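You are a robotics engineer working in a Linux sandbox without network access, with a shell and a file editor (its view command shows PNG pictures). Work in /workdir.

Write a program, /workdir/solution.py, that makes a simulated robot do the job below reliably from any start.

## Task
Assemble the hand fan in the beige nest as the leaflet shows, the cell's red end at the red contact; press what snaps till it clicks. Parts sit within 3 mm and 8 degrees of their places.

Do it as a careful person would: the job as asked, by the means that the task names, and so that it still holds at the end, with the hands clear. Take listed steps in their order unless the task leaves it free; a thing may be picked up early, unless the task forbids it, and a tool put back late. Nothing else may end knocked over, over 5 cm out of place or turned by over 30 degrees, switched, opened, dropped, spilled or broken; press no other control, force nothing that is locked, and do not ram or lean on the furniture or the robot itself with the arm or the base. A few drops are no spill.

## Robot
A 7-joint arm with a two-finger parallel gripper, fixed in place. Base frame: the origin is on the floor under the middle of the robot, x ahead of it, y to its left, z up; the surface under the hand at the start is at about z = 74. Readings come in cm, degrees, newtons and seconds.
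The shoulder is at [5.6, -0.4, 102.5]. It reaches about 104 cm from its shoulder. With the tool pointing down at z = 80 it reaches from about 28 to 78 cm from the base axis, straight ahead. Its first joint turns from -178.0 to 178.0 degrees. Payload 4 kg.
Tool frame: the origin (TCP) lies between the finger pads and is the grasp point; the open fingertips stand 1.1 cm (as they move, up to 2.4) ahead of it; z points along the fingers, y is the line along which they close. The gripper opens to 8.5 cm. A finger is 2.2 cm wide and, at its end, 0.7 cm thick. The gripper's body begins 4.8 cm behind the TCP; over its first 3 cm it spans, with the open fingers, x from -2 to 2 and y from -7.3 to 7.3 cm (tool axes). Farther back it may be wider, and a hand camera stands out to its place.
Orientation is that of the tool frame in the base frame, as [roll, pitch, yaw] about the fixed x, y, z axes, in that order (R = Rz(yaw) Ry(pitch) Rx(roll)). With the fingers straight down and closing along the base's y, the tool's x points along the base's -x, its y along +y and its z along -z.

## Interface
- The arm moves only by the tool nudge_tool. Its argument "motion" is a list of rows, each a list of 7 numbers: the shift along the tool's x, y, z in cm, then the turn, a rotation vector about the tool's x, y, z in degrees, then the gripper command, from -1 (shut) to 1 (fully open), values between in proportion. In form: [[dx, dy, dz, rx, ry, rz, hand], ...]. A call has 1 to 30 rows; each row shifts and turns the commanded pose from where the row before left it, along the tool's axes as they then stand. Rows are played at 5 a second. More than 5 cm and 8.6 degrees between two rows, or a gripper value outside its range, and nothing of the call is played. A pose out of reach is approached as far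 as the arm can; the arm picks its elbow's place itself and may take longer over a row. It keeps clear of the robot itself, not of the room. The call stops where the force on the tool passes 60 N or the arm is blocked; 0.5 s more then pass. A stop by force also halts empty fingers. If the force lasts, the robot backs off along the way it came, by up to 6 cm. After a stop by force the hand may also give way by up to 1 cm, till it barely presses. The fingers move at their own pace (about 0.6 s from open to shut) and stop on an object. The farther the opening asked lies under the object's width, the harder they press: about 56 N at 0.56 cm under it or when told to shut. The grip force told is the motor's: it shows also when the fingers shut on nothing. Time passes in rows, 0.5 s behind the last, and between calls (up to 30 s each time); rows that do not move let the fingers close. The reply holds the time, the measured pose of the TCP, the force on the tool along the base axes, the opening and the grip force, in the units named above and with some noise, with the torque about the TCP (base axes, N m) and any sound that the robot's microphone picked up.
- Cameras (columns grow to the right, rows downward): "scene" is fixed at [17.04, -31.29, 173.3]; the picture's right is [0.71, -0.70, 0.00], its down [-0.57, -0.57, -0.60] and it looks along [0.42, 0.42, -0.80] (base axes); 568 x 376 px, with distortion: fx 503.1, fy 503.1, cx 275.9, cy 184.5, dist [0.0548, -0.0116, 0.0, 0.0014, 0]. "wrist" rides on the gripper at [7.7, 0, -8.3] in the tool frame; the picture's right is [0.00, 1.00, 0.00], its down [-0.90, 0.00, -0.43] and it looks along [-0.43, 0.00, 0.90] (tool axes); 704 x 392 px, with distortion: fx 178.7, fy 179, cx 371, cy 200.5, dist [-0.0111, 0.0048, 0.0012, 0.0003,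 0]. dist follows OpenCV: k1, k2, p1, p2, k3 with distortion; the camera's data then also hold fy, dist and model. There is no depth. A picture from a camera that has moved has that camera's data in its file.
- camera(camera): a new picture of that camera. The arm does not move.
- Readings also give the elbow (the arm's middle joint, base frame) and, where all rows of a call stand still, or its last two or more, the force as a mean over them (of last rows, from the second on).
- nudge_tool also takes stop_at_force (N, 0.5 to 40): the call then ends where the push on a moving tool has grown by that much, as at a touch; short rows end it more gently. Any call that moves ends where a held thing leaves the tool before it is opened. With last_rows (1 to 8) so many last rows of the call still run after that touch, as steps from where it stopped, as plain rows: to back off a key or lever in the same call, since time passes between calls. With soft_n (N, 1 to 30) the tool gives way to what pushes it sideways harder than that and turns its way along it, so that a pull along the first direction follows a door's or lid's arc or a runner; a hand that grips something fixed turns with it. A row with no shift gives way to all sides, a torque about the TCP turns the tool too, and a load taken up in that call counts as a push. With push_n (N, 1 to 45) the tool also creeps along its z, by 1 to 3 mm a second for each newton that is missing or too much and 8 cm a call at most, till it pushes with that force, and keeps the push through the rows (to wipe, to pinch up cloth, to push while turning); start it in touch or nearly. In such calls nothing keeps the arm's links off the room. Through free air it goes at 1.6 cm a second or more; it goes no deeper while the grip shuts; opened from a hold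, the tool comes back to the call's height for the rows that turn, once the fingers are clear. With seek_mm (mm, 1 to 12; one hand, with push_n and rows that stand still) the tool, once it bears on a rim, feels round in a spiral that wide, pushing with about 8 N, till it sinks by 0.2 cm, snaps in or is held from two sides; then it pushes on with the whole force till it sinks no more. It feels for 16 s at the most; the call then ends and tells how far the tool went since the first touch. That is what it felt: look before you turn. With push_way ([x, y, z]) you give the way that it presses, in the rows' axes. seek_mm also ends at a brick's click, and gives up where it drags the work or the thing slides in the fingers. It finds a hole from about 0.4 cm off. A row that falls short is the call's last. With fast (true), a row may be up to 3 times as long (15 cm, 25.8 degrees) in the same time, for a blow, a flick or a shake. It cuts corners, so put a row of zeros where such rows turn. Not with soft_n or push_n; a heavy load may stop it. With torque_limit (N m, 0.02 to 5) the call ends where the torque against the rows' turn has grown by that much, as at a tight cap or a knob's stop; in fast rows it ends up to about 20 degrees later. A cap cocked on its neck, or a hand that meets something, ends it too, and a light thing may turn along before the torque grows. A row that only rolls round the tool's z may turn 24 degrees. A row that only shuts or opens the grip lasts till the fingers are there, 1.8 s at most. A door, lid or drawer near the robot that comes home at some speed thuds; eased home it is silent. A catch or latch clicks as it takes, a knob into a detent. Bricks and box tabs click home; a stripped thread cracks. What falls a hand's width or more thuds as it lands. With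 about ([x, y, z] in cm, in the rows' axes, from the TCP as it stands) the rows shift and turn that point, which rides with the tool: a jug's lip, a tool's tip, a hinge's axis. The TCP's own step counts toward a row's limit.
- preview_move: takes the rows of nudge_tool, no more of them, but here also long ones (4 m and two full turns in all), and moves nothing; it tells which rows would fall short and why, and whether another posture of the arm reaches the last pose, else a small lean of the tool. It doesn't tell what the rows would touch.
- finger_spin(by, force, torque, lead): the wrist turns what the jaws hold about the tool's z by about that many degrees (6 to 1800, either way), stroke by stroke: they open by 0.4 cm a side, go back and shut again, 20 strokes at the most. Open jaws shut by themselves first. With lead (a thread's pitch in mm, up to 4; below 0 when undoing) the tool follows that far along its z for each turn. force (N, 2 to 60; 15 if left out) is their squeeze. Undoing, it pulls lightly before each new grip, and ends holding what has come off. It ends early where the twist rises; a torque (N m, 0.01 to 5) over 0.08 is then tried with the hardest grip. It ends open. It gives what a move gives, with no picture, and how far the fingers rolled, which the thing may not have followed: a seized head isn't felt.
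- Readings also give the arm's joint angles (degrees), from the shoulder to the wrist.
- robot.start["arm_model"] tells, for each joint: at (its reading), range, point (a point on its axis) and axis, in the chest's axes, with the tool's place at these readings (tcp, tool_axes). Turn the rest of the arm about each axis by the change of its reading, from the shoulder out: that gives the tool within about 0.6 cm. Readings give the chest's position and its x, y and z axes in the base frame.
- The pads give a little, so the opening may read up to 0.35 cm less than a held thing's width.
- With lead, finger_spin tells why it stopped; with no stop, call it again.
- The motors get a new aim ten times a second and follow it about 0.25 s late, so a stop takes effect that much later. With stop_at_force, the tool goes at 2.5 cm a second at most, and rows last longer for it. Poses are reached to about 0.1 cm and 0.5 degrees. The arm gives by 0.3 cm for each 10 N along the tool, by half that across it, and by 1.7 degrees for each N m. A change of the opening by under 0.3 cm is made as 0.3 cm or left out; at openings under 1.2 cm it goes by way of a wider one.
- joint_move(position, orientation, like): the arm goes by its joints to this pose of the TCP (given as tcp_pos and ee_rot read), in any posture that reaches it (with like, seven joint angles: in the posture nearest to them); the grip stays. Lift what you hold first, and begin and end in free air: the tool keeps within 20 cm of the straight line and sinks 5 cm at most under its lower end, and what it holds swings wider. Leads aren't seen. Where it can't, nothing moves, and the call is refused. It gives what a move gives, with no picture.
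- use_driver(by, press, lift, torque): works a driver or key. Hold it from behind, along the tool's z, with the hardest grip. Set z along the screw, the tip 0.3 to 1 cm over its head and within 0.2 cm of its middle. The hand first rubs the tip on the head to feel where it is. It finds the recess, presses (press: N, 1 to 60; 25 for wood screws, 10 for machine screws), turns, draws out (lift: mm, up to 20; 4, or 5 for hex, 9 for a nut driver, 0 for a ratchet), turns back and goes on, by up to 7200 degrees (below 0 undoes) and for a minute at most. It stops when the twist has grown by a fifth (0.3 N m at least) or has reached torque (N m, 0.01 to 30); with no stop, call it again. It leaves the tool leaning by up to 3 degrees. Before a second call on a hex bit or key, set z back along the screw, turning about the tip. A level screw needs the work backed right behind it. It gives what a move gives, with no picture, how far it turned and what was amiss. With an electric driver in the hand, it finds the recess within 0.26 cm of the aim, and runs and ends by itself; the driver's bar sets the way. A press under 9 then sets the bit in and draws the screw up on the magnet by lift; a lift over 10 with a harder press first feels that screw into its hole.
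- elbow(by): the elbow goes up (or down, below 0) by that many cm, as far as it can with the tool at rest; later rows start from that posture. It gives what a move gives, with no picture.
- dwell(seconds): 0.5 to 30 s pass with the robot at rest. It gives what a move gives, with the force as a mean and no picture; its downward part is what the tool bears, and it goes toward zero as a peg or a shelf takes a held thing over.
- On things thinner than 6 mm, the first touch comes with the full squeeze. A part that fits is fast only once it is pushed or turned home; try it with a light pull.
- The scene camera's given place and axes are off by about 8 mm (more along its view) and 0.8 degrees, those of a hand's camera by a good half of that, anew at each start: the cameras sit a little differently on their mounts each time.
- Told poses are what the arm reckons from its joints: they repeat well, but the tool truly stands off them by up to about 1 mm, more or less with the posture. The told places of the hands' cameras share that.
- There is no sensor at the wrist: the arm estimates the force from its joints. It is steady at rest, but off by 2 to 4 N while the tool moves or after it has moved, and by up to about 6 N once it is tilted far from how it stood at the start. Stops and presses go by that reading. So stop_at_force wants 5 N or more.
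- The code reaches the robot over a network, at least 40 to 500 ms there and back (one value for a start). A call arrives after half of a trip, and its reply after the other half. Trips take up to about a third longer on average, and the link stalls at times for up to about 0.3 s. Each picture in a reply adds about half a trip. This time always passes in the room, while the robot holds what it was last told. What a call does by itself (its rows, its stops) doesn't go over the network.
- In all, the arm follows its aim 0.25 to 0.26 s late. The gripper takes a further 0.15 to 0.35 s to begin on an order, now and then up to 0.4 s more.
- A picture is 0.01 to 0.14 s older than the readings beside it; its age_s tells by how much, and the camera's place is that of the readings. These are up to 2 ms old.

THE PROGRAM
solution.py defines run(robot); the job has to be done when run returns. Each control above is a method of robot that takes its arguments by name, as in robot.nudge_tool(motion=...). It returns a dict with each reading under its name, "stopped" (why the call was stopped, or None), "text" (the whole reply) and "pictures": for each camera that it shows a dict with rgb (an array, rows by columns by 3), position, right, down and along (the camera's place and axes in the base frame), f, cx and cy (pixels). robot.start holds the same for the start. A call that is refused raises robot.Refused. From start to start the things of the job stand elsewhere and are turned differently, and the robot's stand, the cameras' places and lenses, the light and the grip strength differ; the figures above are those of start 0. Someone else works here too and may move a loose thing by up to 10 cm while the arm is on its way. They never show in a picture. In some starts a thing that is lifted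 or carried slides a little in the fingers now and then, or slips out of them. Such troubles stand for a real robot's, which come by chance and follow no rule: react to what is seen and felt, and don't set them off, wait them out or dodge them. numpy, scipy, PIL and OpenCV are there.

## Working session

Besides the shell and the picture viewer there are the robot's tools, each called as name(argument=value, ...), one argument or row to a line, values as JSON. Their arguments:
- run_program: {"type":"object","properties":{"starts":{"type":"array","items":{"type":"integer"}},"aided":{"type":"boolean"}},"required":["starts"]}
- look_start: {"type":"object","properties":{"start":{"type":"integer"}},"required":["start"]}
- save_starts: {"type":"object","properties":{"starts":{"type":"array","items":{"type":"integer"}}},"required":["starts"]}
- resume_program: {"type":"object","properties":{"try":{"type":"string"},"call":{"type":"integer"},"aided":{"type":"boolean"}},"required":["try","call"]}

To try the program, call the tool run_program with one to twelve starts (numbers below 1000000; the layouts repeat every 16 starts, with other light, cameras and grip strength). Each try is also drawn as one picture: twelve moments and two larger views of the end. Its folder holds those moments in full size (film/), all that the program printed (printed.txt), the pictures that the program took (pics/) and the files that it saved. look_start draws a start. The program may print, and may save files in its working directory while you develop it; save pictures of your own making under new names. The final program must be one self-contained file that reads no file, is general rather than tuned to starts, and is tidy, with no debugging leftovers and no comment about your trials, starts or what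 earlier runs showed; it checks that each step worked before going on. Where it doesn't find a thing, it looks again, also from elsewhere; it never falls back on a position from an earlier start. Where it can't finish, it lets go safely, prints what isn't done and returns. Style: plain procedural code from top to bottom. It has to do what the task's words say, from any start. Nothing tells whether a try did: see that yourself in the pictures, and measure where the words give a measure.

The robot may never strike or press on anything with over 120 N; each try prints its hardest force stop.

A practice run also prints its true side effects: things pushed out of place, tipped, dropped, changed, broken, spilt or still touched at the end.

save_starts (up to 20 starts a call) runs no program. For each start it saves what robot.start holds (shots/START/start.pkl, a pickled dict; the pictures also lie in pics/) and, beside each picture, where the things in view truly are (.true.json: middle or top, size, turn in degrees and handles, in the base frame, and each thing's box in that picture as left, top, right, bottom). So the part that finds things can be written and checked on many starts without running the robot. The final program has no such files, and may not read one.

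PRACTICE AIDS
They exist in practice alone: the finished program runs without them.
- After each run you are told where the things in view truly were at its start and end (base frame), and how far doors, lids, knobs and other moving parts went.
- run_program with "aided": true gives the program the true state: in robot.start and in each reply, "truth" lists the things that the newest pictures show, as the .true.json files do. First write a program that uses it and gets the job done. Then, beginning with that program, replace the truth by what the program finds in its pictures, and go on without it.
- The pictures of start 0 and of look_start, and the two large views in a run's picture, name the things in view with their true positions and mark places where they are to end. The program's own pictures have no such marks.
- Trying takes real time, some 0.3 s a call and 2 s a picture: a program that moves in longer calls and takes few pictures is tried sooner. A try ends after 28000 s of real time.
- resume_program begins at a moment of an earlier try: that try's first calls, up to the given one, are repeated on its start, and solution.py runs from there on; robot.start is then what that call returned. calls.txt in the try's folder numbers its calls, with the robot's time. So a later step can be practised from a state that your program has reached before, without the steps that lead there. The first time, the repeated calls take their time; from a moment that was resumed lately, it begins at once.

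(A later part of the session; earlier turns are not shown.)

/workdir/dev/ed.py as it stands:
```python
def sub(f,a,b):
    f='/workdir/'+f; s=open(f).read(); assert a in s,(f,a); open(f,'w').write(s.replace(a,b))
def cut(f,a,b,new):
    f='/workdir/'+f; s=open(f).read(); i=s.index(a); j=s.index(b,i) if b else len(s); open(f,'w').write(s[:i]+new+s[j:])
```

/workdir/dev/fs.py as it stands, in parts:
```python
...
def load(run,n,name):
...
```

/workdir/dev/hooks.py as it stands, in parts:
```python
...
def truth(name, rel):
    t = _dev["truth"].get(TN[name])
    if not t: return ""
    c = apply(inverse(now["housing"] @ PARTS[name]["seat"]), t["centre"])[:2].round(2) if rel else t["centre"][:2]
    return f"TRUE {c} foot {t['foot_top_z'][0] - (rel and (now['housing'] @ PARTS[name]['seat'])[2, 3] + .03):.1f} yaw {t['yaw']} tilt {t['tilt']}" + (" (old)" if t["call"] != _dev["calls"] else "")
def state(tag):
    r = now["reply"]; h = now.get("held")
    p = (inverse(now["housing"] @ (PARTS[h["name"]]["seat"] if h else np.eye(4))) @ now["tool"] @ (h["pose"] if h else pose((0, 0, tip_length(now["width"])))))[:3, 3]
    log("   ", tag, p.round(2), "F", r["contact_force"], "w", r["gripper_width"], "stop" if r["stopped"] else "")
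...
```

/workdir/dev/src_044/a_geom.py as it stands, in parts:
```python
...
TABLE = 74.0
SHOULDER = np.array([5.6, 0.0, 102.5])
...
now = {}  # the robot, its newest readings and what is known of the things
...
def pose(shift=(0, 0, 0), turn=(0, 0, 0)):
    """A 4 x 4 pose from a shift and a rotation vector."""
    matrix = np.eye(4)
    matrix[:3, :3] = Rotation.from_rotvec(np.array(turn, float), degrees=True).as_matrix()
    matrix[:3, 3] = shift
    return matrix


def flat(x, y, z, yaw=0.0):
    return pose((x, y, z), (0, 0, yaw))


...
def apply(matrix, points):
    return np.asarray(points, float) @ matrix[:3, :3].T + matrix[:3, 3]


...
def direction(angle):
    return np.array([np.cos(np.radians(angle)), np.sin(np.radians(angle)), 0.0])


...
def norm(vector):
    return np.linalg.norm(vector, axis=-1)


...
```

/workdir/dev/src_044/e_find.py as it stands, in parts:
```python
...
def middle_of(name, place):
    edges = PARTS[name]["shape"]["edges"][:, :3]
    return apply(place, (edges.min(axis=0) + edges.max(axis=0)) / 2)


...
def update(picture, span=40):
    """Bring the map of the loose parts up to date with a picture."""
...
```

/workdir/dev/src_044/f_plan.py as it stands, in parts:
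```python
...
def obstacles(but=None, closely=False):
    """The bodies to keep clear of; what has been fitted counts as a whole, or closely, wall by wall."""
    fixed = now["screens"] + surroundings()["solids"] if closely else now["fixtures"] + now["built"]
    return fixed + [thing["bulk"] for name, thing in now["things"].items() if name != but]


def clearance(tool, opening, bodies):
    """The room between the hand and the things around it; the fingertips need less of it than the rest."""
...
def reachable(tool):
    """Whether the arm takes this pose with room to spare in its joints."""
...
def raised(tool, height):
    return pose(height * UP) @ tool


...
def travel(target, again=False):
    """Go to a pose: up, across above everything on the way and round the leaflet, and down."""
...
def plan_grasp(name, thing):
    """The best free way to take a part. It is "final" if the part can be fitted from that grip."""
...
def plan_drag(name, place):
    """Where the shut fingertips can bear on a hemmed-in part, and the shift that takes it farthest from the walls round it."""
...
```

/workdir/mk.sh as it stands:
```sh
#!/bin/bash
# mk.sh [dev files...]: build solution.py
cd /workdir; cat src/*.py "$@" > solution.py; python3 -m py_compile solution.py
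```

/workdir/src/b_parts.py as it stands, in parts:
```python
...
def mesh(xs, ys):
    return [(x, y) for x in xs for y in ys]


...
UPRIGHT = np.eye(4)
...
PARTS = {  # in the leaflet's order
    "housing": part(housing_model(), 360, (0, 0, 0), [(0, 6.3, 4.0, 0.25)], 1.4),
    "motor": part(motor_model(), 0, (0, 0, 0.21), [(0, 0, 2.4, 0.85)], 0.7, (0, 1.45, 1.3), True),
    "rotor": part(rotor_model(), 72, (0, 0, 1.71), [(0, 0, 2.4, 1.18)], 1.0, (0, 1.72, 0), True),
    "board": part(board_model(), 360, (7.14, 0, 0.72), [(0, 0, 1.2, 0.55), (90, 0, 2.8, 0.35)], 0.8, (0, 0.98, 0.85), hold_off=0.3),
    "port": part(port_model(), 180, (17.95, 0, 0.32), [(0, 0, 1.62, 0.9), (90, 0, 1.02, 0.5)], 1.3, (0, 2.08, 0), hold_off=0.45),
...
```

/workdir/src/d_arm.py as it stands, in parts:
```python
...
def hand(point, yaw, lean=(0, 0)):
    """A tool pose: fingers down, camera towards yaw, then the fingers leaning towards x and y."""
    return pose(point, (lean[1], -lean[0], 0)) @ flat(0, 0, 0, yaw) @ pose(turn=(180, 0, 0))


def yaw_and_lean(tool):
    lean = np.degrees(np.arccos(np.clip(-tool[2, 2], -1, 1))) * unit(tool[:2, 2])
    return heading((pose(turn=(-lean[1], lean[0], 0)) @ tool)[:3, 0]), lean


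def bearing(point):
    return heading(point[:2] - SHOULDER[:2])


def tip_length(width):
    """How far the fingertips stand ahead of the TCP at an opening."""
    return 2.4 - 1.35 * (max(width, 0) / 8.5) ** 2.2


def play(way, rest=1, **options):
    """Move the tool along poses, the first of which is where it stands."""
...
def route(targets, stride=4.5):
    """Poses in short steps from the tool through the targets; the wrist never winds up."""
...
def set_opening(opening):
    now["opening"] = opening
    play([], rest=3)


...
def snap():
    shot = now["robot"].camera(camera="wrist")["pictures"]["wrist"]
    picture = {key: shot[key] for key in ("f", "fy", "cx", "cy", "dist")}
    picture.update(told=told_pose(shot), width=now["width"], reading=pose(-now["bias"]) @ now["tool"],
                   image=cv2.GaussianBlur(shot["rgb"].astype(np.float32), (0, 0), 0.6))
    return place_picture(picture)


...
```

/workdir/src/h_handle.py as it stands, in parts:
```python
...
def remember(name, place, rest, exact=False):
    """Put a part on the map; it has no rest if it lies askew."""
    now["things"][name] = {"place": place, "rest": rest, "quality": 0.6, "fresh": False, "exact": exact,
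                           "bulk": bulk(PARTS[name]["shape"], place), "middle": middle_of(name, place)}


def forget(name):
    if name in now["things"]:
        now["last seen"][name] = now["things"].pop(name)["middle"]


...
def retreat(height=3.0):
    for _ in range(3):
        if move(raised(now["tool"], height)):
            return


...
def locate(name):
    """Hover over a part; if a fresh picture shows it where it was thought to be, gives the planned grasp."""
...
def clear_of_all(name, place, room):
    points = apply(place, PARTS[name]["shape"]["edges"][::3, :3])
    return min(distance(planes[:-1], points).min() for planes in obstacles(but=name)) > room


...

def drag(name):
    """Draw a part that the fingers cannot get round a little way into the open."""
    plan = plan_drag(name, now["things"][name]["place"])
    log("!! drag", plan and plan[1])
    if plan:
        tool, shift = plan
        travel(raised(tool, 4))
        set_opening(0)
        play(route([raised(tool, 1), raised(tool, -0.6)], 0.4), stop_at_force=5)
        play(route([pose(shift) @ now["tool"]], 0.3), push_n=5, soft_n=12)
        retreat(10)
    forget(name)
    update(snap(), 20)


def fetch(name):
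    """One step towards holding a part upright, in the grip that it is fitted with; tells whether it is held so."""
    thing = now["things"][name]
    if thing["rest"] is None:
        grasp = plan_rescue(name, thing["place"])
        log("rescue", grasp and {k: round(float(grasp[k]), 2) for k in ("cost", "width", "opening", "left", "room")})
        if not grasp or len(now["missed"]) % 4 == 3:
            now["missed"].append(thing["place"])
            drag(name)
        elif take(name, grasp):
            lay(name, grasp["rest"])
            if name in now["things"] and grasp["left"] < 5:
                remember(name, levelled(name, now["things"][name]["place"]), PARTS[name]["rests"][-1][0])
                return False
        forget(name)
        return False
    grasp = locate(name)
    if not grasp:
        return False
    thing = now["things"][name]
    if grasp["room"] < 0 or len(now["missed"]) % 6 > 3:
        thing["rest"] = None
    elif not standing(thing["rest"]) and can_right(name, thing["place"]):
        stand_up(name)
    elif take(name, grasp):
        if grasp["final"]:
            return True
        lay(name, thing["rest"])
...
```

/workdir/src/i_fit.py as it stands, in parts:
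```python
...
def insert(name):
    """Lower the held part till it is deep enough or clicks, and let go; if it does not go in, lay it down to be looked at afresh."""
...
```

```bash
cd /workdir && cat src/b_parts.py && cat src/g_work.py
```

```text
# ---------------------------------------------------------------- the parts
# A part's origin is the middle of its foot. The housing's lies under the middle of its ring,
# with x towards the tail.

def paint(colour, z, *points, turn=(0, 0, 0)):
    """Places on a face where a colour is to be seen; the face looks up unless it is turned."""
    face = pose(turn=turn)
    return [("spot", (*apply(face, (x, y, z)), *face[:3, 2], list(COLOURS).index(colour))) for x, y in points]


def paint_round(colour, radius, *heights):
    return [("spot", (*(radius * direction(angle) + z * UP), *direction(angle), list(COLOURS).index(colour)))
            for z in heights for angle in range(0, 360, 30)]


def paint_sides(colour, half, turn, *points):
    """Places, each along and up, on two opposite upright faces."""
    return [("spot", (*(half * direction(angle) + along * direction(angle + 90) + z * UP), *direction(angle), list(COLOURS).index(colour)))
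            for angle in (turn, turn + 180) for along, z in points]


def paint_foot(colour, *points):
    return paint(colour, 0, *points, turn=(180, 0, 0))


def ring(radius, count, x=0.0):
    return [(x, 0) + radius * direction(angle)[:2] for angle in np.arange(count) * 360 / count]


def mesh(xs, ys):
    return [(x, y) for x in xs for y in ys]


def leaflet_model():
    """The leaning card on its stand; the origin is the middle of its lower edge, x points away from the reader."""
    slope = np.array([0.5, 0, 0.866])
    planes = np.array([(-0.866, 0, 0.5, 0), (1, 0, 0, 23), (0, 1, 0, 21), (0, -1, 0, 21), (0, 0, 1, 27), (0, 0, -1, 0)])
    items = [("solid", planes)] + line((0, -21, 0.2), (0, 21, 0.2), 1)
    for y in (-21, 21):
        items += line((0, y, 0.2), (0, y, 0.2) + 15 * slope, 1)
    items += paint("paper", 0, *mesh((0.7,), (0, -20, -15, -10, -5, 5, 10, 15, 20)), *mesh((3, 6), (-20.5, 20.5)), turn=(0, -60, 0))
    return model(items + paint("table", 0, *mesh((-0.8,), range(-20, 21, 8))) + paint("table", 0, *mesh((0.3,), (-22, 22))) * 3)


def plate_items():
    return solid(rectangle(27.7, 13.5), 0, PLATE) + loop(rectangle(27.7, 13.5), PLATE, 0.5)


def nest_model():
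    items = plate_items()
    for x, y, length, width in NEST_BLOCKS:
        items += block(rectangle(length, width, x, y), PLATE, PLATE + 0.8)
    return model(items + paint("beige", PLATE, (0, 0), *mesh((-13, -7, 7, 13), (-4, 4)), *mesh((-11, -3, 3, 11), (-6, 6))))


def housing_model():
    handle = rectangle(14.6, 3.99, 11.67, corner=0.6)
    items = wall(circle(5)[::2], 0.2, 0, 2.6) + loop(circle(5), 2.63, 0.3) + [("flank", (0, 0, 5, 0, 2.6))]
    items += loop(circle(1.51), 0.82) + loop(circle(1.23), 0.82)
    items += solid(rectangle(0.44, 4, 4.82), 0, 2.6) + line((5.04, -2, 2.63), (5.04, 2, 2.63))
    items += wall(rectangle(14.6, 3.99, 11.67), 0.2, 0, 0.95) + loop(handle[np.r_[0:5, 11:16]], 1.02, 0.2)
    for x, y in mesh((10.4, 15.5), (-1.7, 1.7)):
        items += solid(rectangle(0.9, 0.2, x, y), 0, 1.5)
    items += paint("lilac", 0.8, (0, 0), *mesh((7, 10, 13, 16, 18.4), (-1.4, 1.4))) + paint("lilac", 2.63, *ring(4.8, 10))
    return model(items)


def motor_model():
    items = solid(circle(1.13), 0, 1.31) + loop(circle(1.15), 1.35) + loop(circle(0.38), 1.48) + loop(circle(1.16), 0)
    items += [("flank", (0, 0, 1.18, 0, 1.3))] + paint_round("metal", 1.2, 0.3, 1.0) + paint_foot("metal", *ring(0.8, 6))
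    items += solid(circle(0.08), 1.3, 2.3) + loop(circle(0.12)[::6], 2.3) + [("flank", (0, 0, 0.11, 1.5, 2.3))] + paint_round("metal", 0.09, 2.0)
    return model(items + paint("steel", 1.35, *ring(0.95, 10)) + paint("brass", 1.49, *ring(0.28, 4)))


def rotor_model():
    blade = np.array([(0.26, 1.26, 0.98), (0.26, 2.05, 0.97), (0.14, 2.55, 0.97), (-0.1, 3.06, 0.97),
                      (-0.6, 3.61, 0.99), (0.03, 3.99, 0.88), (0.84, 4.05, 0.74), (1.86, 3.69, 0.58),
                      (2.55, 3.1, 0.43), (2.79, 2.27, 0.31), (1.8, 1.07, 0.33)])
    items = solid(circle(1.19), 0, 1.7) + loop(circle(1.19), 1.72) + [("flank", (0, 0, 1.19, 1.1, 1.7))]
    items += paint("white", 1.72, (0, 0))
    for angle in range(0, 360, 72):
        turned = flat(0, 0, 0, angle)
        for start, end in zip(apply(turned, blade), apply(turned, blade[1:])):
            items += line(start, end, 0.25)
        items += paint("white", 0.7, (1.1, 2), (0.2, 3.5), (2.2, 2.5), turn=(0, 0, angle))
    return model(items)


def board_model():
    items = block(rectangle(3.24, 2.9), 0, 0.15, foot=False)[1:] + solid(rectangle(3, 2.66), 0.1, 0.15)
    items += paint("board", 0.16, *mesh((-0.3, -1.3, 0.8, 1.35), (-1.2,)), *mesh((-0.6, 0.6), (1.2,)), (0, -0.7))
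    items += paint_foot("underside", *mesh((-1.2, 0, 1.2), (-1, 0, 1)))
    for x, colour in ((-0.853, "steel"), (0.853, "black")):
        items += block(rectangle(1.1, 1.1, x), 0.15, 0.93) + cylinder(0.165, 0.93, 1.78, x, foot=False)
        items += loop(circle(0.22, np.sign(x) * 1.16, 1.058)[::2], 0.15)
        items += paint(colour, 0.94, *mesh((x - 0.33, x + 0.33), (-0.33, 0.33)))
    return model(items)


def port_model():
    items = block(rectangle(1.02, 1.62), 0, 1.41) + block(rectangle(0.26, 0.8), 1.41, 2.02, foot=False)
    items += paint_sides("steel", 0.52, 0, *mesh((-0.5, 0.5), (0.35, 1.05))) + paint_sides("steel", 0.14, 0, (0, 1.75))
    items += paint_sides("steel", 0.82, 90, (0, 0.35), (0, 1.05)) + paint_foot("steel", *ring(0.25, 4))
    return model(items + paint("steel", 1.42, *mesh((-0.27, 0.27), (-0.56, 0.56))) + paint("slot", 2.03, (0, -0.15), (0, 0.15)))


def contact_model(colour):
    items = block(rectangle(0.71, 2.4), 0, 1.91)
    for y in (-0.395, 0.395):
        items += line((-0.355, y, 1.91), (0.355, y, 1.91))
        items += line((-0.355, y, 0.4), (-0.355, y, 1.91)) + line((0.355, y, 0.4), (0.355, y, 1.91))
    items += line((-0.355, -0.395, 0.4), (-0.355, 0.395, 0.4)) + line((0.355, -0.395, 0.4), (0.355, 0.395, 0.4))
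    items += paint_sides("steel", 0.36, 0, (0, 0.7), (0, 1.2), (0, 1.7)) + paint_sides(colour, 0.36, 0, (0, 0.17), *mesh((-0.8, 0.8), (0.4, 1.5)))
    items += paint_sides(colour, 1.21, 90, (0, 0.5), (0, 1.4)) + paint_foot(colour, (0, -0.8), (0, 0), (0, 0.8))
    items += paint("steel", 1.92, *ring(0.1, 2)) + paint(colour, 1.92, *mesh((-0.08, 0.08), (-0.92, -0.7, 0.7, 0.92)))
    return model(items)


def cover_model():
    outline = rectangle(13.9, 4, corner=0.6)
    items = solid(outline, 0, 1.6) + loop(rectangle(13.78, 3.93, corner=0.6), 1.64, 0.2) + loop(outline, 0.02, 0.3)
    items += loop(circle(0.8, -5.73), 1.73) + loop(circle(0.7, -4.03), 1.73) + loop(rectangle(0.37, 0.91, 5.957), 1.73)
    items += paint("lilac", 1.73, *mesh((0, -6.2, -3, 3, 6.2), (-1.4, 1.4)), (4, 0), (5, 0))
    return model(items + paint("hole", 1.73, *ring(0.3, 2, -5.73), *ring(0.3, 2, -4.03)))


def grille_model():
    items = solid(circle(5)[::2], 0, 1.15) + loop(circle(5), 1.22, 0.3) + loop(circle(5), 0.02, 0.4)
    items += [("flank", (0, 0, 5, 0, 1.2))] + cylinder(1.2, 1.35, 2.14, foot=False)
    return model(items + paint("lilac", 2.15, (0, 0), *ring(0.8, 4)) + paint("lilac", 1.22, *ring(4.8, 16)))


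def cap_model():
    items = solid(circle(1.65), 0, 1.08) + loop(circle(1.58), 1.13) + loop(circle(1.65), 0.02) + loop(circle(1.34), 0)
    items += paint_round("brass", 1.66, 0.55) + paint_foot("brass", (0, 0), *ring(1.5, 10))
    return model(items + [("flank", (0, 0, 1.65, 0, 1.05))] + paint("brass", 1.14, (0, 0), *ring(1.25, 10)))


def cell_model():
    """The origin is the middle of its underside; the red end points along -x."""
    items = cylinder(0.9, -3.15, 3.15) + loop(circle(0.9), -1.92)
    items += paint_round("green", 0.9, 0, -1.4, 1.4, 2.7) + paint_round("red", 0.9, -2.3, -2.8)
    return joined([(model(items), lying(0.9, 0))])


def knob_model(colour, radius, length, bevel):
    items = solid(circle(radius - 0.07), 0, length) + loop(circle(radius - 0.01), 0) + loop(circle(radius - bevel), length)
    items += [("flank", (0, 0, radius, 0, length - 0.1))] + paint_round(colour, radius, length / 2, 0.3, length - 0.3)
    return model(items + paint(colour, length, (0, 0), *ring(radius - 0.3, 6)) + paint_foot(colour, *ring(radius - 0.15, 6)))


def lying(radius, middle):
    return pose((0, 0, radius), (0, 90, 0)) @ pose((0, 0, -middle))


UPRIGHT = np.eye(4)
HOUSING_IN_NEST = pose((-6.95, 0, PLATE))
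HOUSING_BODIES = [model(loop(circle(5.05), 3.0)), model(loop(rectangle(14.6, 4, 11.7), 1.4))]
LEAFLET = {"shape": leaflet_model(), "rests": [(UPRIGHT, 360)]}
NEST_PLATE = model(plate_items())
NEST = {"shape": nest_model(), "rests": [(UPRIGHT, 360)]}


def part(shape, period, seat, grips, drop, press=None, snaps=False, rests=(), hold_off=0.0):
    """period: the turn after which it looks the same, 0 if it is round. seat: its place in the housing.
    grips: (turn of the hand, x of the grip, width, height of the fingertips); the first is the one to fit it with.
    drop: how far above its seat it is clear of everything. press: (x, height, opening) for the fingertips to
    press it home. rests: other ways that it can lie. hold_off: how far above its seat the fingers must let it go."""
    return {"shape": shape, "period": period, "seat": pose(seat), "grips": grips, "drop": drop, "press": press,
            "snaps": snaps, "rests": [(UPRIGHT, period), *rests], "hold off": hold_off}


CONTACT_GRIPS = [(0, 0, 2.4, 1.25), (90, 0, 0.71, 0.7)]
ROLLING = ("cell", "key", "knob")

PARTS = {  # in the leaflet's order
    "housing": part(housing_model(), 360, (0, 0, 0), [(0, 6.3, 4.0, 0.25)], 1.4),
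    "motor": part(motor_model(), 0, (0, 0, 0.21), [(0, 0, 2.4, 0.85)], 0.7, (0, 1.45, 1.3), True),
    "rotor": part(rotor_model(), 72, (0, 0, 1.71), [(0, 0, 2.4, 1.18)], 1.0, (0, 1.72, 0), True),
    "board": part(board_model(), 360, (7.14, 0, 0.72), [(0, 0, 1.2, 0.55), (90, 0, 2.8, 0.35)], 0.8, (0, 0.98, 0.85), hold_off=0.3),
    "port": part(port_model(), 180, (17.95, 0, 0.32), [(0, 0, 1.62, 0.9), (90, 0, 1.02, 0.5)], 1.3, (0, 2.08, 0), hold_off=0.45),
    "black contact": part(contact_model("black"), 180, (16.78, 0, 0.31), CONTACT_GRIPS, 1.0, (-0.6, 1.9, 0), hold_off=0.25),
    "red contact": part(contact_model("red"), 180, (9.4, 0, 0.31), CONTACT_GRIPS, 1.0, (0.6, 1.9, 0), hold_off=0.25),
    "cell": part(cell_model(), 360, (13.09, 0, 0.41), [(0, 0, 1.8, 0.7)], 1.9, (0, 1.78, 0), hold_off=0.3),
    "cover": part(cover_model(), 360, (12.02, 0, 1.0), [(0, 0.6, 4.0, 0.6)], 1.6, (0.6, 1.7, 0), True),
    "key": part(knob_model("orange", 0.59, 1.55, 0.03), 0, (7.99, 0, 1.7), [(0, 0, 1.2, 1.1)], 1.1, (0, 1.58, 0), True, [(lying(0.59, 0.78), 180)]),
    "knob": part(knob_model("white", 0.7, 1.92, 0.05), 0, (6.29, 0, 1.7), [(0, 0, 1.4, 1.25)], 1.6, (0, 1.97, 0), True, [(lying(0.7, 0.96), 180)]),
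    "grille": part(grille_model(), 0, (0, 0, 2.6), [(0, 0, 2.6, 1.52)], 0.5, (0, 2.14, 0), True),
    "cap": part(cap_model(), 0, (0, 0, 3.81), [(0, 0, 3.3, 0.4)], 1.0, (0, 1.13, 0), True),
}


# ---------------------------------------------------------------- looking round

STATIONS = [(38, 38, 20), (38, 60, 25), (30, 72, 35), (0, 60, 25), (-38, 64, 28), (-38, 38, 20), (0, 36, 15)]
MORE_STATIONS = [(-60, 50, 20), (-20, 50, 20), (-25, 70, 35), (18, 48, 20), (55, 44, 30)]
NEST_VIEWS = [(0, 0, 30, 17), (0, 0, -5, 17), (13, 0, 0, 18), (-13, 0, 0, 18), (-10, 90, 0, 17), (10, 90, 0, 17),
              (0, 80, 10, 24), (0, 140, 0, 20), (0, -80, 10, 24), (0, -140, 0, 20)]  # along the nest, yaw, lean, distance


def camera_over(point, yaw, lean, distance, aside=0.2, across=0.0):
    """The tool's pose from which the camera sees a point at that distance, a little above the picture's middle."""
    tool = hand((0, 0, 0), yaw, lean * direction(yaw)[:2])
    camera = tool @ now["mount"]
    return pose(point - apply(camera, distance * unit(np.array([across, -aside, 1])))) @ tool


def station_pose(angle, radius, lean):
    """The tool's pose high above the table, at a bearing and a distance from the shoulder."""
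    point = SHOULDER + radius * direction(angle)
    return hand((*point[:2], TABLE + 19), angle, lean * direction(angle)[:2])


def pictures_from(views):
    pictures = []
    for view in views:
        move(view)
        if contorted():
            unwind()
            move(view)
        raise_elbow()
        pictures.append(snap())
    return pictures


def table_colour(pictures):
    """The colour of most of the surface before the robot."""
    points = np.array([(x, y, TABLE) for x, y in mesh(range(36, 70, 2), range(-40, 41, 2))])
    return np.median(np.vstack([sample(picture["image"], project(picture, points))[in_view(picture, points)] for picture in pictures]), axis=0)


def best_sighting(thing, pictures, middle, span):
    found = [seen for picture in pictures for seen in sightings(thing, picture, middle, span)]
    return max(found, key=lambda seen: seen["quality"], default={"quality": 0})


def find_nest(pictures):
    """Find the nest and calibrate the camera on it; gives the pictures taken for that, or None."""
    seen = best_sighting(NEST, pictures, (55, 5), 30)
    if seen["quality"] < 0.05:
        return None
    now["nest"] = seen["place"]
    for _ in range(2):
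        views = pictures_from(camera_over(apply(now["nest"], (along, 0, PLATE)), *view) for along, *view in NEST_VIEWS)
        if calibrate(views):
            note(now["reply"])
            return views
    return None


def table_edge(pictures, way):
    """The point where the table ends, going one way from the nest."""
    middle = now["nest"][:3, 3] - (5, 0, 0)
    points = middle + np.arange(0, 90, 0.5)[:, None, None] * way + np.arange(-22, 23)[:, None] * np.cross(UP, way)
    values, seen = np.array([agreement(picture, points, 0) for picture in pictures]).swapaxes(0, 1)
    table = np.sum((values > 0.1) * seen, axis=(0, 2)) > 0.25 * seen.sum(axis=(0, 2))
    ends = [k for k in range(len(table)) if k > 40 and not table[k:k + 6].any()]
    return middle + 0.5 * min(ends, default=len(table)) * way


def leaflet_body():
    """The room that the leaflet and its stand take up, with a margin."""
    return joined([(LEAFLET["shape"], now["leaflet"])])["solids"][0] + (0, 0, 0, 1.0)


def survey():
    """Find the leaflet, the nest and the parts; tells whether the work can begin."""
    pictures, views = [], None
    for stations in (STATIONS[::1 if now["tool"][1, 3] > 0 else -1], MORE_STATIONS):
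        pictures += pictures_from(station_pose(*station) for station in stations)
        now["table colour"] = table_colour(pictures)
        leaflet = best_sighting(LEAFLET, pictures, (80, 5), 30)
        log("leaflet", leaflet["quality"])
        if leaflet["quality"] > 0.03:
            now["leaflet"] = leaflet["place"]
            now["screens"] = [leaflet_body()]
            views = find_nest(pictures)
        if views:
            break
    else:
        return False
    for picture in pictures + views:
        place_picture(picture)
    shares = [fit(NEST["shape"], now["nest"] @ flat(0, 0, 0, turn), views, (0.01, 0.01, 0, 0, 0, 0), (1.2,))[1] for turn in (0, 180)]
    now["nest"] = now["nest"] @ flat(0, 0, 0, 180 * np.argmax(shares))
    now["housing"] = now["nest"] @ HOUSING_IN_NEST
    now["leaflet"] = fit(LEAFLET["shape"], now["leaflet"], pictures + views, (1, 1, 0, 0, 0, 2), (6, 4, 3, 2))[0]
    left, near, right = (table_edge(pictures + views, direction(angle)) for angle in (90, 180, 270))
    now["table"] = np.array([(0, 1, 0, left[1]), (-1, 0, 0, -near[0]), (0, -1, 0, -right[1])])
    now["screens"] = [leaflet_body(), np.array([(0, -1, 0, -left[1]), (0, 0, 1, 300)])]
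    blocks = [model(block(rectangle(length + 0.4, width + 0.4, x, y), 0, PLATE + 1.3)) for x, y, length, width in NEST_BLOCKS]
    now["fixtures"] = now["screens"] + [bulk(body, now["nest"]) for body in [NEST_PLATE] + blocks]
    for picture in pictures + views[:2]:
        update(picture)
    log("survey", True, shares, now["table"][:, 3], now["nest"][:3, 3], heading(now["nest"][:3, 0]), {k: round(v["quality"], 2) for k, v in now["things"].items()})
    return True
```

```bash
cd /workdir && cat dev/ed.py && cat > dev/t_far2.py <<'E'
from w import *
def log(*a): pass
st,calls,n=pickle.load(open('/workdir/runs/046_start155/ck_grille.pkl','rb')); now.update(st); print('resume call',calls, now['table'][:,3], now['leaflet'][:3,3], list(now['things']))
now['things'].clear()
for name,b,rs in (('grille',35.4,(92,94,95,96,97,98,99,100)),('board',-34,(86,88,90,92,94,96)),('rotor',24,(94,96,98)),('motor',32,(92,95)),('key',-22,(88,91)),('port',-22,(86,89))):
  for r in rs:
    out=[]
    for turn in ((0,20,45,70) if PARTS[name]['period']>=180 else (0,)):
        p=SHOULDER+r*direction(b); place=flat(p[0],p[1],TABLE,b+turn); now['things'].clear(); remember(name,place,UPRIGHT)
        g=plan_grasp(name,now['things'][name]); out.append(g and (int(norm(yaw_and_lean(g['tool'])[1])),round(float(g['room']),2),round(g['cost'])))
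    print(name,r,out)
E
cd dev && time python3 t_far2.py
```

```text
def sub(f,a,b):
    f='/workdir/'+f; s=open(f).read(); assert a in s,(f,a); open(f,'w').write(s.replace(a,b))
def cut(f,a,b,new):
    f='/workdir/'+f; s=open(f).read(); i=s.index(a); j=s.index(b,i) if b else len(s); open(f,'w').write(s[:i]+new+s[j:])
resume call 346 [ 76.671 -23.283  44.329] [83.29  23.269 74.   ] ['grille', 'cap']
grille 92 [(43, 1.92, 74)]
grille 94 [(50, 2.2, 81)]
grille 95 [(50, 2.2, 81)]
grille 96 [(50, 1.79, 81)]
grille 97 [(56, 1.62, 87)]
grille 98 [(56, 1.56, 87)]
grille 99 [(56, 1.65, 135)]
grille 100 [None]
board 86 [(29, 1.7, 60), (37, 1.53, 69), (50, 1.19, 86), (37, 1.43, 69)]
board 88 [(37, 1.53, 67), (37, 1.53, 69), (51, 0.97, 110), (37, 1.43, 69)]
board 90 [(37, 1.53, 67), (44, 1.36, 76), (45, 1.0, 126), (44, 1.27, 76)]
board 92 [(44, 1.36, 74), (51, 1.19, 83), (58, 0.67, 140), (51, 1.08, 83)]
board 94 [(50, 1.19, 81), (51, 1.19, 83), None, (51, 1.08, 83)]
board 96 [(50, 1.19, 81), (57, 1.02, 109), None, (57, 0.91, 109)]
rotor 94 [(58, -5.1, 1814)]
rotor 96 [(58, -5.47, 1927)]
rotor 98 [(58, -6.38, 2198)]
motor 92 [(56, 0.36, 110)]
motor 95 [(58, 0.28, 189)]
key 88 [(37, 2.08, 67)]
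key 91 [(44, 1.91, 74)]
port 86 [(29, 2.07, 60), (37, 1.9, 69), (50, 1.55, 86), (37, 1.48, 69)]
port 89 [(37, 1.9, 67), (44, 1.73, 76), (51, 1.19, 110), (43, 1.31, 76)]
real	0m9.672s
user	0m9.796s
sys	0m0.052s
```

```bash
cd /workdir && cp -r src dev/src_046 && python3 - <<'E'
import sys; sys.path.insert(0,'dev')
from ed import *
open('/workdir/src/f_plan.py','a').write('''
def plan_haul(name, place):
    """Where the shut fingertips can bear on a part that is too far off to be taken, and the shift that brings it nearer."""
    points, middle = apply(place, PARTS[name]["shape"]["edges"][:, :3]), middle_of(name, place)
    ahead, bodies = direction(bearing(middle)), obstacles(but=name)
    if (middle - SHOULDER) @ ahead < 82:
        return None
    shifts = [-length * direction(bearing(middle) + turn) for length in (8, 6, 4) for turn in (0, 20, -20, 40, -40)]
    shifts = [shift for shift in shifts if all(clear_of_all(name, pose(share * shift) @ place, 0.5) for share in (0.5, 1))]
    for share in (0, 0.5, 0.7, 0.85):
        point = middle - share * np.max((middle - points) @ ahead) * ahead
        point[2] = points[(points - point) @ ahead < 0.5, 2].max()
        for lean in range(45, 73, 3):
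            tool = hand((0, 0, 0), bearing(middle), lean * ahead[:2])
            tool = pose(point - apply(tool, (-1.1, 0, tip_length(0)))) @ tool
            for shift in shifts if reachable(tool) and reachable(raised(tool, 4)) else []:
                if min(clearance(pose(step * shift) @ tool, 0, bodies) for step in (0, 0.5, 1)) > 0.3:
                    return tool, shift
    return None

''')
cut('src/h_handle.py','def drag(name):','def fetch(name):','''def drag(name):
    """Draw a part that the fingers cannot get round a little way into the open, or towards the arm."""
    place = now["things"][name]["place"]
    plan = plan_drag(name, place) or plan_haul(name, place)
    log("!! drag", plan and plan[1], plan and yaw_and_lean(plan[0]), truth(name, 0))
    if plan and travel(raised(plan[0], 4)):
        tool, shift = plan
        set_opening(0)
        play(route([raised(tool, 1), raised(tool, -0.6)], 0.4), stop_at_force=5)
        state("drag touch")
        play(route([pose(shift) @ now["tool"]], 0.3), push_n=5, push_way=list(map(float, -now["tool"][2, :3])), soft_n=12)
        state("dragged")
        retreat(10)
    forget(name)
    update(snap(), 20)


''')
sub('src/h_handle.py','''    grasp = locate(name)
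    if not grasp:
        return False
''','''    sure = thing.get("exact")
    grasp = locate(name)
    if not grasp:
        if sure:
            drag(name)
        return False
''')
E
tail -32 src/f_plan.py | head -14; cat dev/final.py; cat > dev/t_far3.py <<'E'
from w import *
def log(*a): pass
st,calls,n=pickle.load(open('/workdir/runs/046_start155/ck_grille.pkl','rb')); now.update(st)
for name,b,rs in (('grille',35.4,(96,99,100,101,102,103,104,105,106)),('board',-34,(92,94,96,98)),('motor',32,(92,95))):
  for r in rs:
    p=SHOULDER+r*direction(b); place=flat(p[0],p[1],TABLE,b+45); now['things'].pop('grille',None); remember(name,place,UPRIGHT)
    t=time.time(); d=plan_drag(name,place); g=plan_haul(name,place)
    print(name,r,d is not None,g and (int(norm(yaw_and_lean(g[0])[1])),apply(g[0],(-1.1,0,2.4))-place[:3,3],g[1]),round(time.time()-t,1))
    now['things'].pop(name)
E
cd dev; python3 t_far3.py
```

```text
                break
            shifts.append((room, length * direction(angle)))
    tools = [hand((0, 0, 0), bearing(top) + turn, lean * direction(bearing(top))[:2])
             for lean in (0, 15, 30) for turn in sorted(range(-90, 91, 15), key=abs)]
    for _, shift in sorted(shifts, key=lambda entry: -entry[0])[:4]:
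        for tool in tools:
            tool = pose(top + 0.3 * unit(shift) - apply(tool, (0, 0, tip_length(0)))) @ tool
            if reachable(tool) and min(clearance(end, 0, bodies) for end in (tool, pose(shift) @ tool)) > 0.05:
                return tool, shift
    return None



def plan_haul(name, place):
"""build the clean solution.py"""
import glob,re,py_compile
text=''.join(open(f).read() for f in sorted(glob.glob('/workdir/src/*.py')))
text=''.join(l for l in text.splitlines(True) if not re.match(r'\s*(log|state)\(',l))
text=re.sub(r'\n+(# -{20,} [^\n]*)\n',r'\n\n\n\1\n',text).rstrip()+'\n'
assert not re.search(r'\b(truth|describe|state)\(|[^.]\blog\(',text)
open('/workdir/solution.py','w').write(text); py_compile.compile('/workdir/solution.py',doraise=True); print(len(text.splitlines()),'lines')
grille 96 False (50, array([0.  , 0.  , 2.14]), array([-6.521, -4.634, -0.   ])) 0.1
grille 99 False (60, array([0.  , 0.  , 2.14]), array([-6.521, -4.634, -0.   ])) 0.1
grille 100 False (65, array([0.  , 0.  , 2.14]), array([-6.521, -4.634, -0.   ])) 0.1
grille 101 False (72, array([0.  , 0.  , 2.14]), array([-6.521, -4.634, -0.   ])) 0.1
grille 102 False (63, array([-2.033, -1.445,  1.22 ]), array([-6.521, -4.634, -0.   ])) 0.1
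grille 103 False (69, array([-2.033, -1.445,  1.22 ]), array([-6.521, -4.634, -0.   ])) 0.1
grille 104 False (69, array([-2.847, -2.023,  1.22 ]), array([-6.521, -4.634, -0.   ])) 0.1
grille 105 False (72, array([-3.457, -2.457,  1.22 ]), array([-6.521, -4.634, -0.   ])) 0.1
grille 106 False None 0.1
board 92 False (45, array([0.  , 0.  , 1.78]), array([-6.632,  4.474, -0.   ])) 0.1
board 94 False (45, array([0.  , 0.  , 1.78]), array([-6.632,  4.474, -0.   ])) 0.1
board 96 False (50, array([0.  , 0.  , 1.78]), array([-6.632,  4.474, -0.   ])) 0.1
board 98 False (56, array([0.  , 0.  , 1.78]), array([-6.632,  4.474, -0.   ])) 0.1
motor 92 False (45, array([0. , 0. , 2.3]), array([-7.825, -1.663, -0.   ])) 0.1
motor 95 False None 1.3
```

```bash
cd /workdir && python3 - <<'E'
import sys; sys.path.insert(0,'dev')
from ed import *
cut('src/f_plan.py','\ndef plan_haul(',None,'''def plan_haul(name, place):
    """Where the shut fingertips can bear on a part that is too far off to be taken, and the shift that brings it nearer."""
    points, middle = apply(place, PARTS[name]["shape"]["edges"][:, :3]), middle_of(name, place)
    ahead, bodies = direction(bearing(middle)), obstacles(but=name)
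    if (middle - SHOULDER) @ ahead < 82:
        return None
    shifts = [-length * direction(bearing(middle) + turn) for length in (8, 6, 4) for turn in (0, 20, -20, 40, -40)]
    shifts = [shift for shift in shifts if all(clear_of_all(name, pose(share * shift) @ place, 0.5) for share in (0.5, 1))]
    for lean, share in sorted(mesh(range(45, 73, 3), (0, 0.5, 0.7, 0.85)), key=lambda choice: choice[0] + 40 * choice[1] ** 2):
        point = middle - share * np.max((middle - points) @ ahead) * ahead
        point[2] = points[(points - point) @ ahead < 0.5, 2].max()
        tool = hand((0, 0, 0), bearing(middle), lean * ahead[:2])
        tool = pose(point - apply(tool, (-1.1, 0, tip_length(0)))) @ tool
        for shift in shifts if reachable(tool) and reachable(raised(tool, 4)) else []:
            if min(clearance(pose(step * shift) @ tool, 0, bodies) for step in (0, 0.5, 1)) > 0.3:
                return tool, shift
    return None

''')
E
(cd dev; python3 t_far3.py); ./mk.sh dev/hooks.py
```

```text
grille 96 False (50, array([0.  , 0.  , 2.14]), array([-6.521, -4.634, -0.   ])) 0.1
grille 99 False (60, array([0.  , 0.  , 2.14]), array([-6.521, -4.634, -0.   ])) 0.1
grille 100 False (65, array([0.  , 0.  , 2.14]), array([-6.521, -4.634, -0.   ])) 0.1
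grille 101 False (60, array([-2.033, -1.445,  1.22 ]), array([-6.521, -4.634, -0.   ])) 0.1
grille 102 False (63, array([-2.033, -1.445,  1.22 ]), array([-6.521, -4.634, -0.   ])) 0.1
grille 103 False (69, array([-2.033, -1.445,  1.22 ]), array([-6.521, -4.634, -0.   ])) 0.1
grille 104 False (69, array([-2.847, -2.023,  1.22 ]), array([-6.521, -4.634, -0.   ])) 0.1
grille 105 False (72, array([-3.457, -2.457,  1.22 ]), array([-6.521, -4.634, -0.   ])) 0.1
grille 106 False None 0.1
board 92 False (45, array([0.  , 0.  , 1.78]), array([-6.632,  4.474, -0.   ])) 0.1
board 94 False (45, array([0.  , 0.  , 1.78]), array([-6.632,  4.474, -0.   ])) 0.1
board 96 False (50, array([0.  , 0.  , 1.78]), array([-6.632,  4.474, -0.   ])) 0.1
board 98 False (56, array([0.  , 0.  , 1.78]), array([-6.632,  4.474, -0.   ])) 0.1
motor 92 False (45, array([0. , 0. , 2.3]), array([-7.825, -1.663, -0.   ])) 0.1
motor 95 False None 1.4
```

run_program(
  starts=[171],
  aided=true,
)

```text
start 171: the program ran to its end; ended at 704 s after 419 calls; force stops 0; side effects: none; picture: runs/048_start171/film.png
truly, at the start (base frame, cm): fan housing middle [55.6, 47.5, 75.5], turned 76.0 degrees; circuit board middle [70.0, -11.5, 74.9], turned -177.0 degrees; red contact middle [73.7, 10.2, 74.9], turned -7.0 degrees; black contact middle [69.2, 3.5, 74.9], turned -32.0 degrees; battery cell middle [45.9, 3.5, 74.9], turned -78.0 degrees; charging port middle [53.0, -9.4, 75.0], turned 77.0 degrees; fan motor middle [66.7, 52.1, 75.2], turned -11.0 degrees; small rotor middle [70.4, 39.8, 74.8], turned -76.0 degrees; front grille middle [80.2, 58.8, 75.0], turned 28.0 degrees; centre cap middle [43.8, 18.0, 74.6], turned 143.0 degrees; long cover middle [56.5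, -2.5, 74.8], turned 6.0 degrees; speed knob middle [78.6, 1.3, 74.7], turned -65.0 degrees; power key middle [73.5, -5.1, 74.6], turned -48.0 degrees
truly, at the end (base frame, cm): fan housing middle [58.8, 15.8, 76.7], turned -90.0 degrees; small rotor middle [58.8, 22.9, 77.8], turned -17.0 degrees; front grille middle [58.8, 22.8, 78.9], turned 75.0 degrees; centre cap middle [58.8, 22.8, 79.6], turned -152.0 degrees; long cover middle [58.8, 10.8, 77.1], turned -90.0 degrees; speed knob middle [58.7, 16.5, 77.9], turned -167.0 degrees; power key middle [58.7, 14.8, 77.7], turned -170.0 degrees; leaflet middle [91.5, 23.0, 87.3], turned -90.0 degrees
The fan is assembled.
```

```bash
cd /workdir && sed -n '/===== grille/,$p' runs/048_start171/log.txt | cut -c1-230
```

```text
[c347 p83] ===== grille
[c349 p84] seen grille (False, 0.58, array([80.093, 58.589, 75.08 ]), array([0., 0., 0.])) TRUE [80.2, 58.8] foot 74.0 yaw 28.0 tilt 0
[c361 p90] look near grille 1.11 False at [-36.1  21.2  -0.1] tilt 0 TRUE d 0.2 tilt 0
[c363 p90] take False 2.2 38.25 [40.052 31.573] miss 0.04
[c365 p91] gripped 2.56 27.0 0.87 [0.018 0.062] [-2.23  -0.006  3.107] [0. 0. 0.]
[c365 p91] lay at [53.095 39.853 74.   ] 40.0 [39.074 32.555]
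[c368 p92] laid [ 0.11  0.04 -0.14]
[c372 p93] seen grille (True, 0.69, array([53.217, 39.829, 75.08 ]), array([ 0.123, -0.024,  0.   ])) TRUE [53.3, 40.0] foot 74.0 yaw 25.0 tilt 0
[c374 p93] take True 3.15 39.91 [ 0. -0.] miss 0.05
[c376 p94] gripped 2.52 23.2 0.88 [0.001 0.025] [-0.01  -0.005  3.853] [0. 0. 0.]
[c379 p95]   held 0.82 [-0.001  0.009] -0.0 err [0.03 0.06 1.15] TRUE [-0.12  0.16] foot 1.1 yaw 75.0 tilt 0
[c381 p95]     touch [-0.01  0.    0.18] F [2.9, -1.1, 0.4] w 2.52 stop
[c392 p95]       !! heard: snap
[c392 p95] pressed 0.14 0.0 40 [-3.2, -3.0, 42.6] True -0.03
[c396 p96] SEATED grille 0.87 0 [-0.041  0.03 ] -7.02 housing [ 0.182 -0.005] -0.15 TRUE [-0.12  0.06] foot 0.0 yaw 75.0 tilt 0
[c396 p96] ===== cap
[c398 p97] seen cap (True, 0.76, array([43.687, 17.93 , 74.565]), array([-0.036,  0.038,  0.   ])) TRUE [43.8, 18.0] foot 74.0 yaw 143.0 tilt 0
[c400 p97] take True 2.06 25.21 [ 0. -0.] miss 0.08
[c402 p98] gripped 3.28 28.0 0.89 [0.043 0.004] [ 0.017 -0.017  2.676] [0. 0. 0.]
[c404 p99]   held 0.91 [0.008 0.031] 0.0 err [-0.04 -0.03  1.54] TRUE [-0.15  0.07] foot 1.5 yaw -152.0 tilt 0
[c406 p99]     touch [-0.01 -0.02  0.17] F [0.6, 0.2, 2.0] w 3.28 stop
[c414 p99]       !! heard: snap
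[c414 p99] pressed 0.18 0.04 18 [0.5, -0.6, 18.9] True -0.03
[c418 p100] SEATED cap 0.75 0 [-0.037  0.005] -25.02 housing [ 0.195 -0.061] -0.06 TRUE [-0.15  0.07] foot -0.0 yaw -152.0 tilt 0
```

```bash
cd /workdir && ls runs/047_start171 runs/047_start171/film; sed -n 370,384p runs/047_start171/calls.txt | cut -c1-260; tail -3 runs/047_start171/calls.txt | cut -c1-200; ls runs/047_start171/pics | sed -n '1,400p' | grep png | tr '\n' ' ' | cut -c1-2500
```

```text
runs/047_start171:
calls.txt
film
film.png
pics
printed.txt
solution.py

runs/047_start171/film:
00_0s.png
01_25s.png
02_49s.png
03_138s.png
04_175s.png
05_218s.png
06_272s.png
07_338s.png
08_423s.png
09_583s.png
10_732s.png
11_897s.png
370 652.4 s nudge_tool
371 654.2 s nudge_tool
372 655.9 s nudge_tool
373 656.9 s nudge_tool
374 657.8 s nudge_tool
375 659.9 s nudge_tool
376 659.9 s camera
377 664.5 s nudge_tool
378 664.5 s camera
379 668.0 s nudge_tool
380 668.1 s camera
381 669.9 s nudge_tool
382 670.0 s camera
383 677.5 s nudge_tool
384 677.5 s camera
465 887.4 s nudge_tool
466 887.4 s camera
467 897.0 s nudge_tool
000_scene.png 000_wrist.png 002_wrist.png 005_wrist.png 007_wrist.png 009_wrist.png 012_wrist.png 015_wrist.png 017_wrist.png 021_wrist.png 023_wrist.png 025_wrist.png 028_wrist.png 030_wrist.png 033_wrist.png 035_wrist.png 039_wrist.png 044_wrist.png 047_wrist.png 051_wrist.png 053_wrist.png 056_wrist.png 058_wrist.png 061_wrist.png 063_wrist.png 065_wrist.png 070_wrist.png 073_wrist.png 080_wrist.png 082_wrist.png 087_wrist.png 089_wrist.png 095_wrist.png 099_wrist.png 103_wrist.png 119_wrist.png 121_wrist.png 125_wrist.png 128_wrist.png 133_wrist.png 138_wrist.png 141_wrist.png 160_wrist.png 162_wrist.png 167_wrist.png 170_wrist.png 183_wrist.png 185_wrist.png 190_wrist.png 193_wrist.png 206_wrist.png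 208_wrist.png 213_wrist.png 215_wrist.png 228_wrist.png 230_wrist.png 234_wrist.png 237_wrist.png 249_wrist.png 252_wrist.png 256_wrist.png 258_wrist.png 271_wrist.png 273_wrist.png 277_wrist.png 281_wrist.png 297_wrist.png 299_wrist.png 303_wrist.png 305_wrist.png 311_wrist.png 313_wrist.png 315_wrist.png 320_wrist.png 322_wrist.png 327_wrist.png 331_wrist.png 335_wrist.png 348_wrist.png 350_wrist.png 355_wrist.png 358_wrist.png 360_wrist.png 362_wrist.png 364_wrist.png 366_wrist.png 368_wrist.png 373_wrist.png 375_wrist.png 380_wrist.png 382_wrist.png 384_wrist.png 388_wrist.png 391_wrist.png 396_wrist.png 400_wrist.png 403_wrist.png 418_wrist.png 420_wrist.png 422_wrist.png 424_wrist.png 426_wrist.png 428_wrist.png 431_wrist.png 433_wrist.png 435_wrist.png 437_wrist.png 439_wrist.png 441_wrist.png 443_wrist.png 445_wrist.png 448_wrist.png 450_wrist.png 452_wrist.png 454_wrist.png 456_wrist.png 458_wrist.png 460_wrist.png 462_wrist.png 465_wrist.png 467_wrist.png 469_wrist.png 471_wrist.png 473_wrist.png 475_wrist.png 477_wrist.png 479_wrist.png 482_wrist.png 484_wrist.png 486_wrist.png 488_wrist.png 490_wrist.png 492_wrist.png 494_wrist.png 496_wrist.png 498_wrist.png 500_wrist.png 503_wrist.png 505_wrist.png 507_wrist.png 509_wrist.png 511_wrist.png 513_wrist.png 
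```

```bash
cd /workdir && python3 - <<'E'
import cv2,numpy as np,glob
fs=sorted(glob.glob('runs/047_start171/film/*.png'))
ims=[]
for f in fs[5:12]:
    im=cv2.imread(f); im=cv2.resize(im,(480,int(480*im.shape[0]/im.shape[1]))); cv2.putText(im,f.split('/')[-1],(5,18),0,.6,(0,255,255),2); ims.append(im)
ims.append(np.zeros_like(ims[0]))
cv2.imwrite('pics/t.png',np.vstack([np.hstack(ims[:4]),np.hstack(ims[4:])]))
E
```

```text
(no output)
```

View /workdir/pics/t.png

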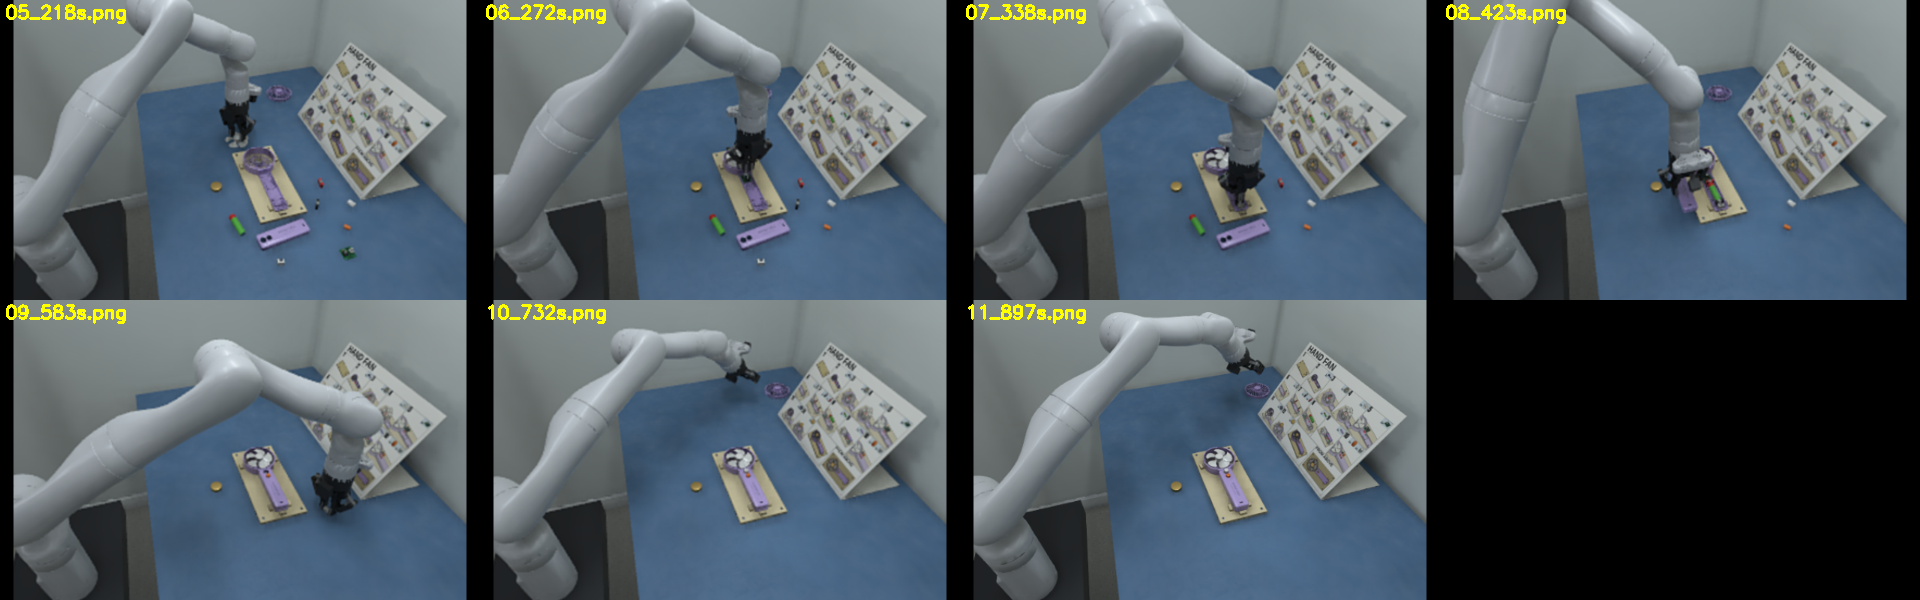

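```bash
cd /workdir && echo 'RESUME=("048_start171","grille")' > dev/r.py && ./mk.sh dev/hooks.py dev/r.py
```

```text
(no output)
```

resume_program(
  try="047_start171",
  call=378,
  aided=true,
)

```text
start 171: the program ran to its end; ended at 813 s after 85 calls; force stops 0; side effects: none; picture: runs/049_start171/film.png
truly, at the start (base frame, cm): fan housing middle [55.6, 47.5, 75.5], turned 76.0 degrees; circuit board middle [70.0, -11.5, 74.9], turned -177.0 degrees; red contact middle [73.7, 10.2, 74.9], turned -7.0 degrees; black contact middle [69.2, 3.5, 74.9], turned -32.0 degrees; battery cell middle [45.9, 3.5, 74.9], turned -78.0 degrees; charging port middle [53.0, -9.4, 75.0], turned 77.0 degrees; fan motor middle [66.7, 52.1, 75.2], turned -11.0 degrees; small rotor middle [70.4, 39.8, 74.8], turned -76.0 degrees; front grille middle [80.2, 58.8, 75.0], turned 28.0 degrees; centre cap middle [43.8, 18.0, 74.6], turned 143.0 degrees; long cover middle [56.5, -2.5, 74.8], turned 6.0 degrees; speed knob middle [78.6, 1.3, 74.7], turned -65.0 degrees; power key middle [73.5, -5.1, 74.6], turned -48.0 degrees
truly, at the end (base frame, cm): fan housing middle [58.8, 15.9, 76.7], turned -90.0 degrees; small rotor middle [58.9, 23.0, 77.8], turned -17.0 degrees; front grille middle [58.8, 22.9, 78.9], turned 79.0 degrees; centre cap middle [58.8, 22.9, 79.6], turned -155.0 degrees; long cover middle [58.8, 10.8, 77.1], turned -90.0 degrees; speed knob middle [58.8, 16.6, 77.9], turned 173.0 degrees; power key middle [58.9, 14.9, 77.7], turned 172.0 degrees; leaflet middle [91.5, 23.0, 87.3], turned -90.0 degrees
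The fan is assembled.
```

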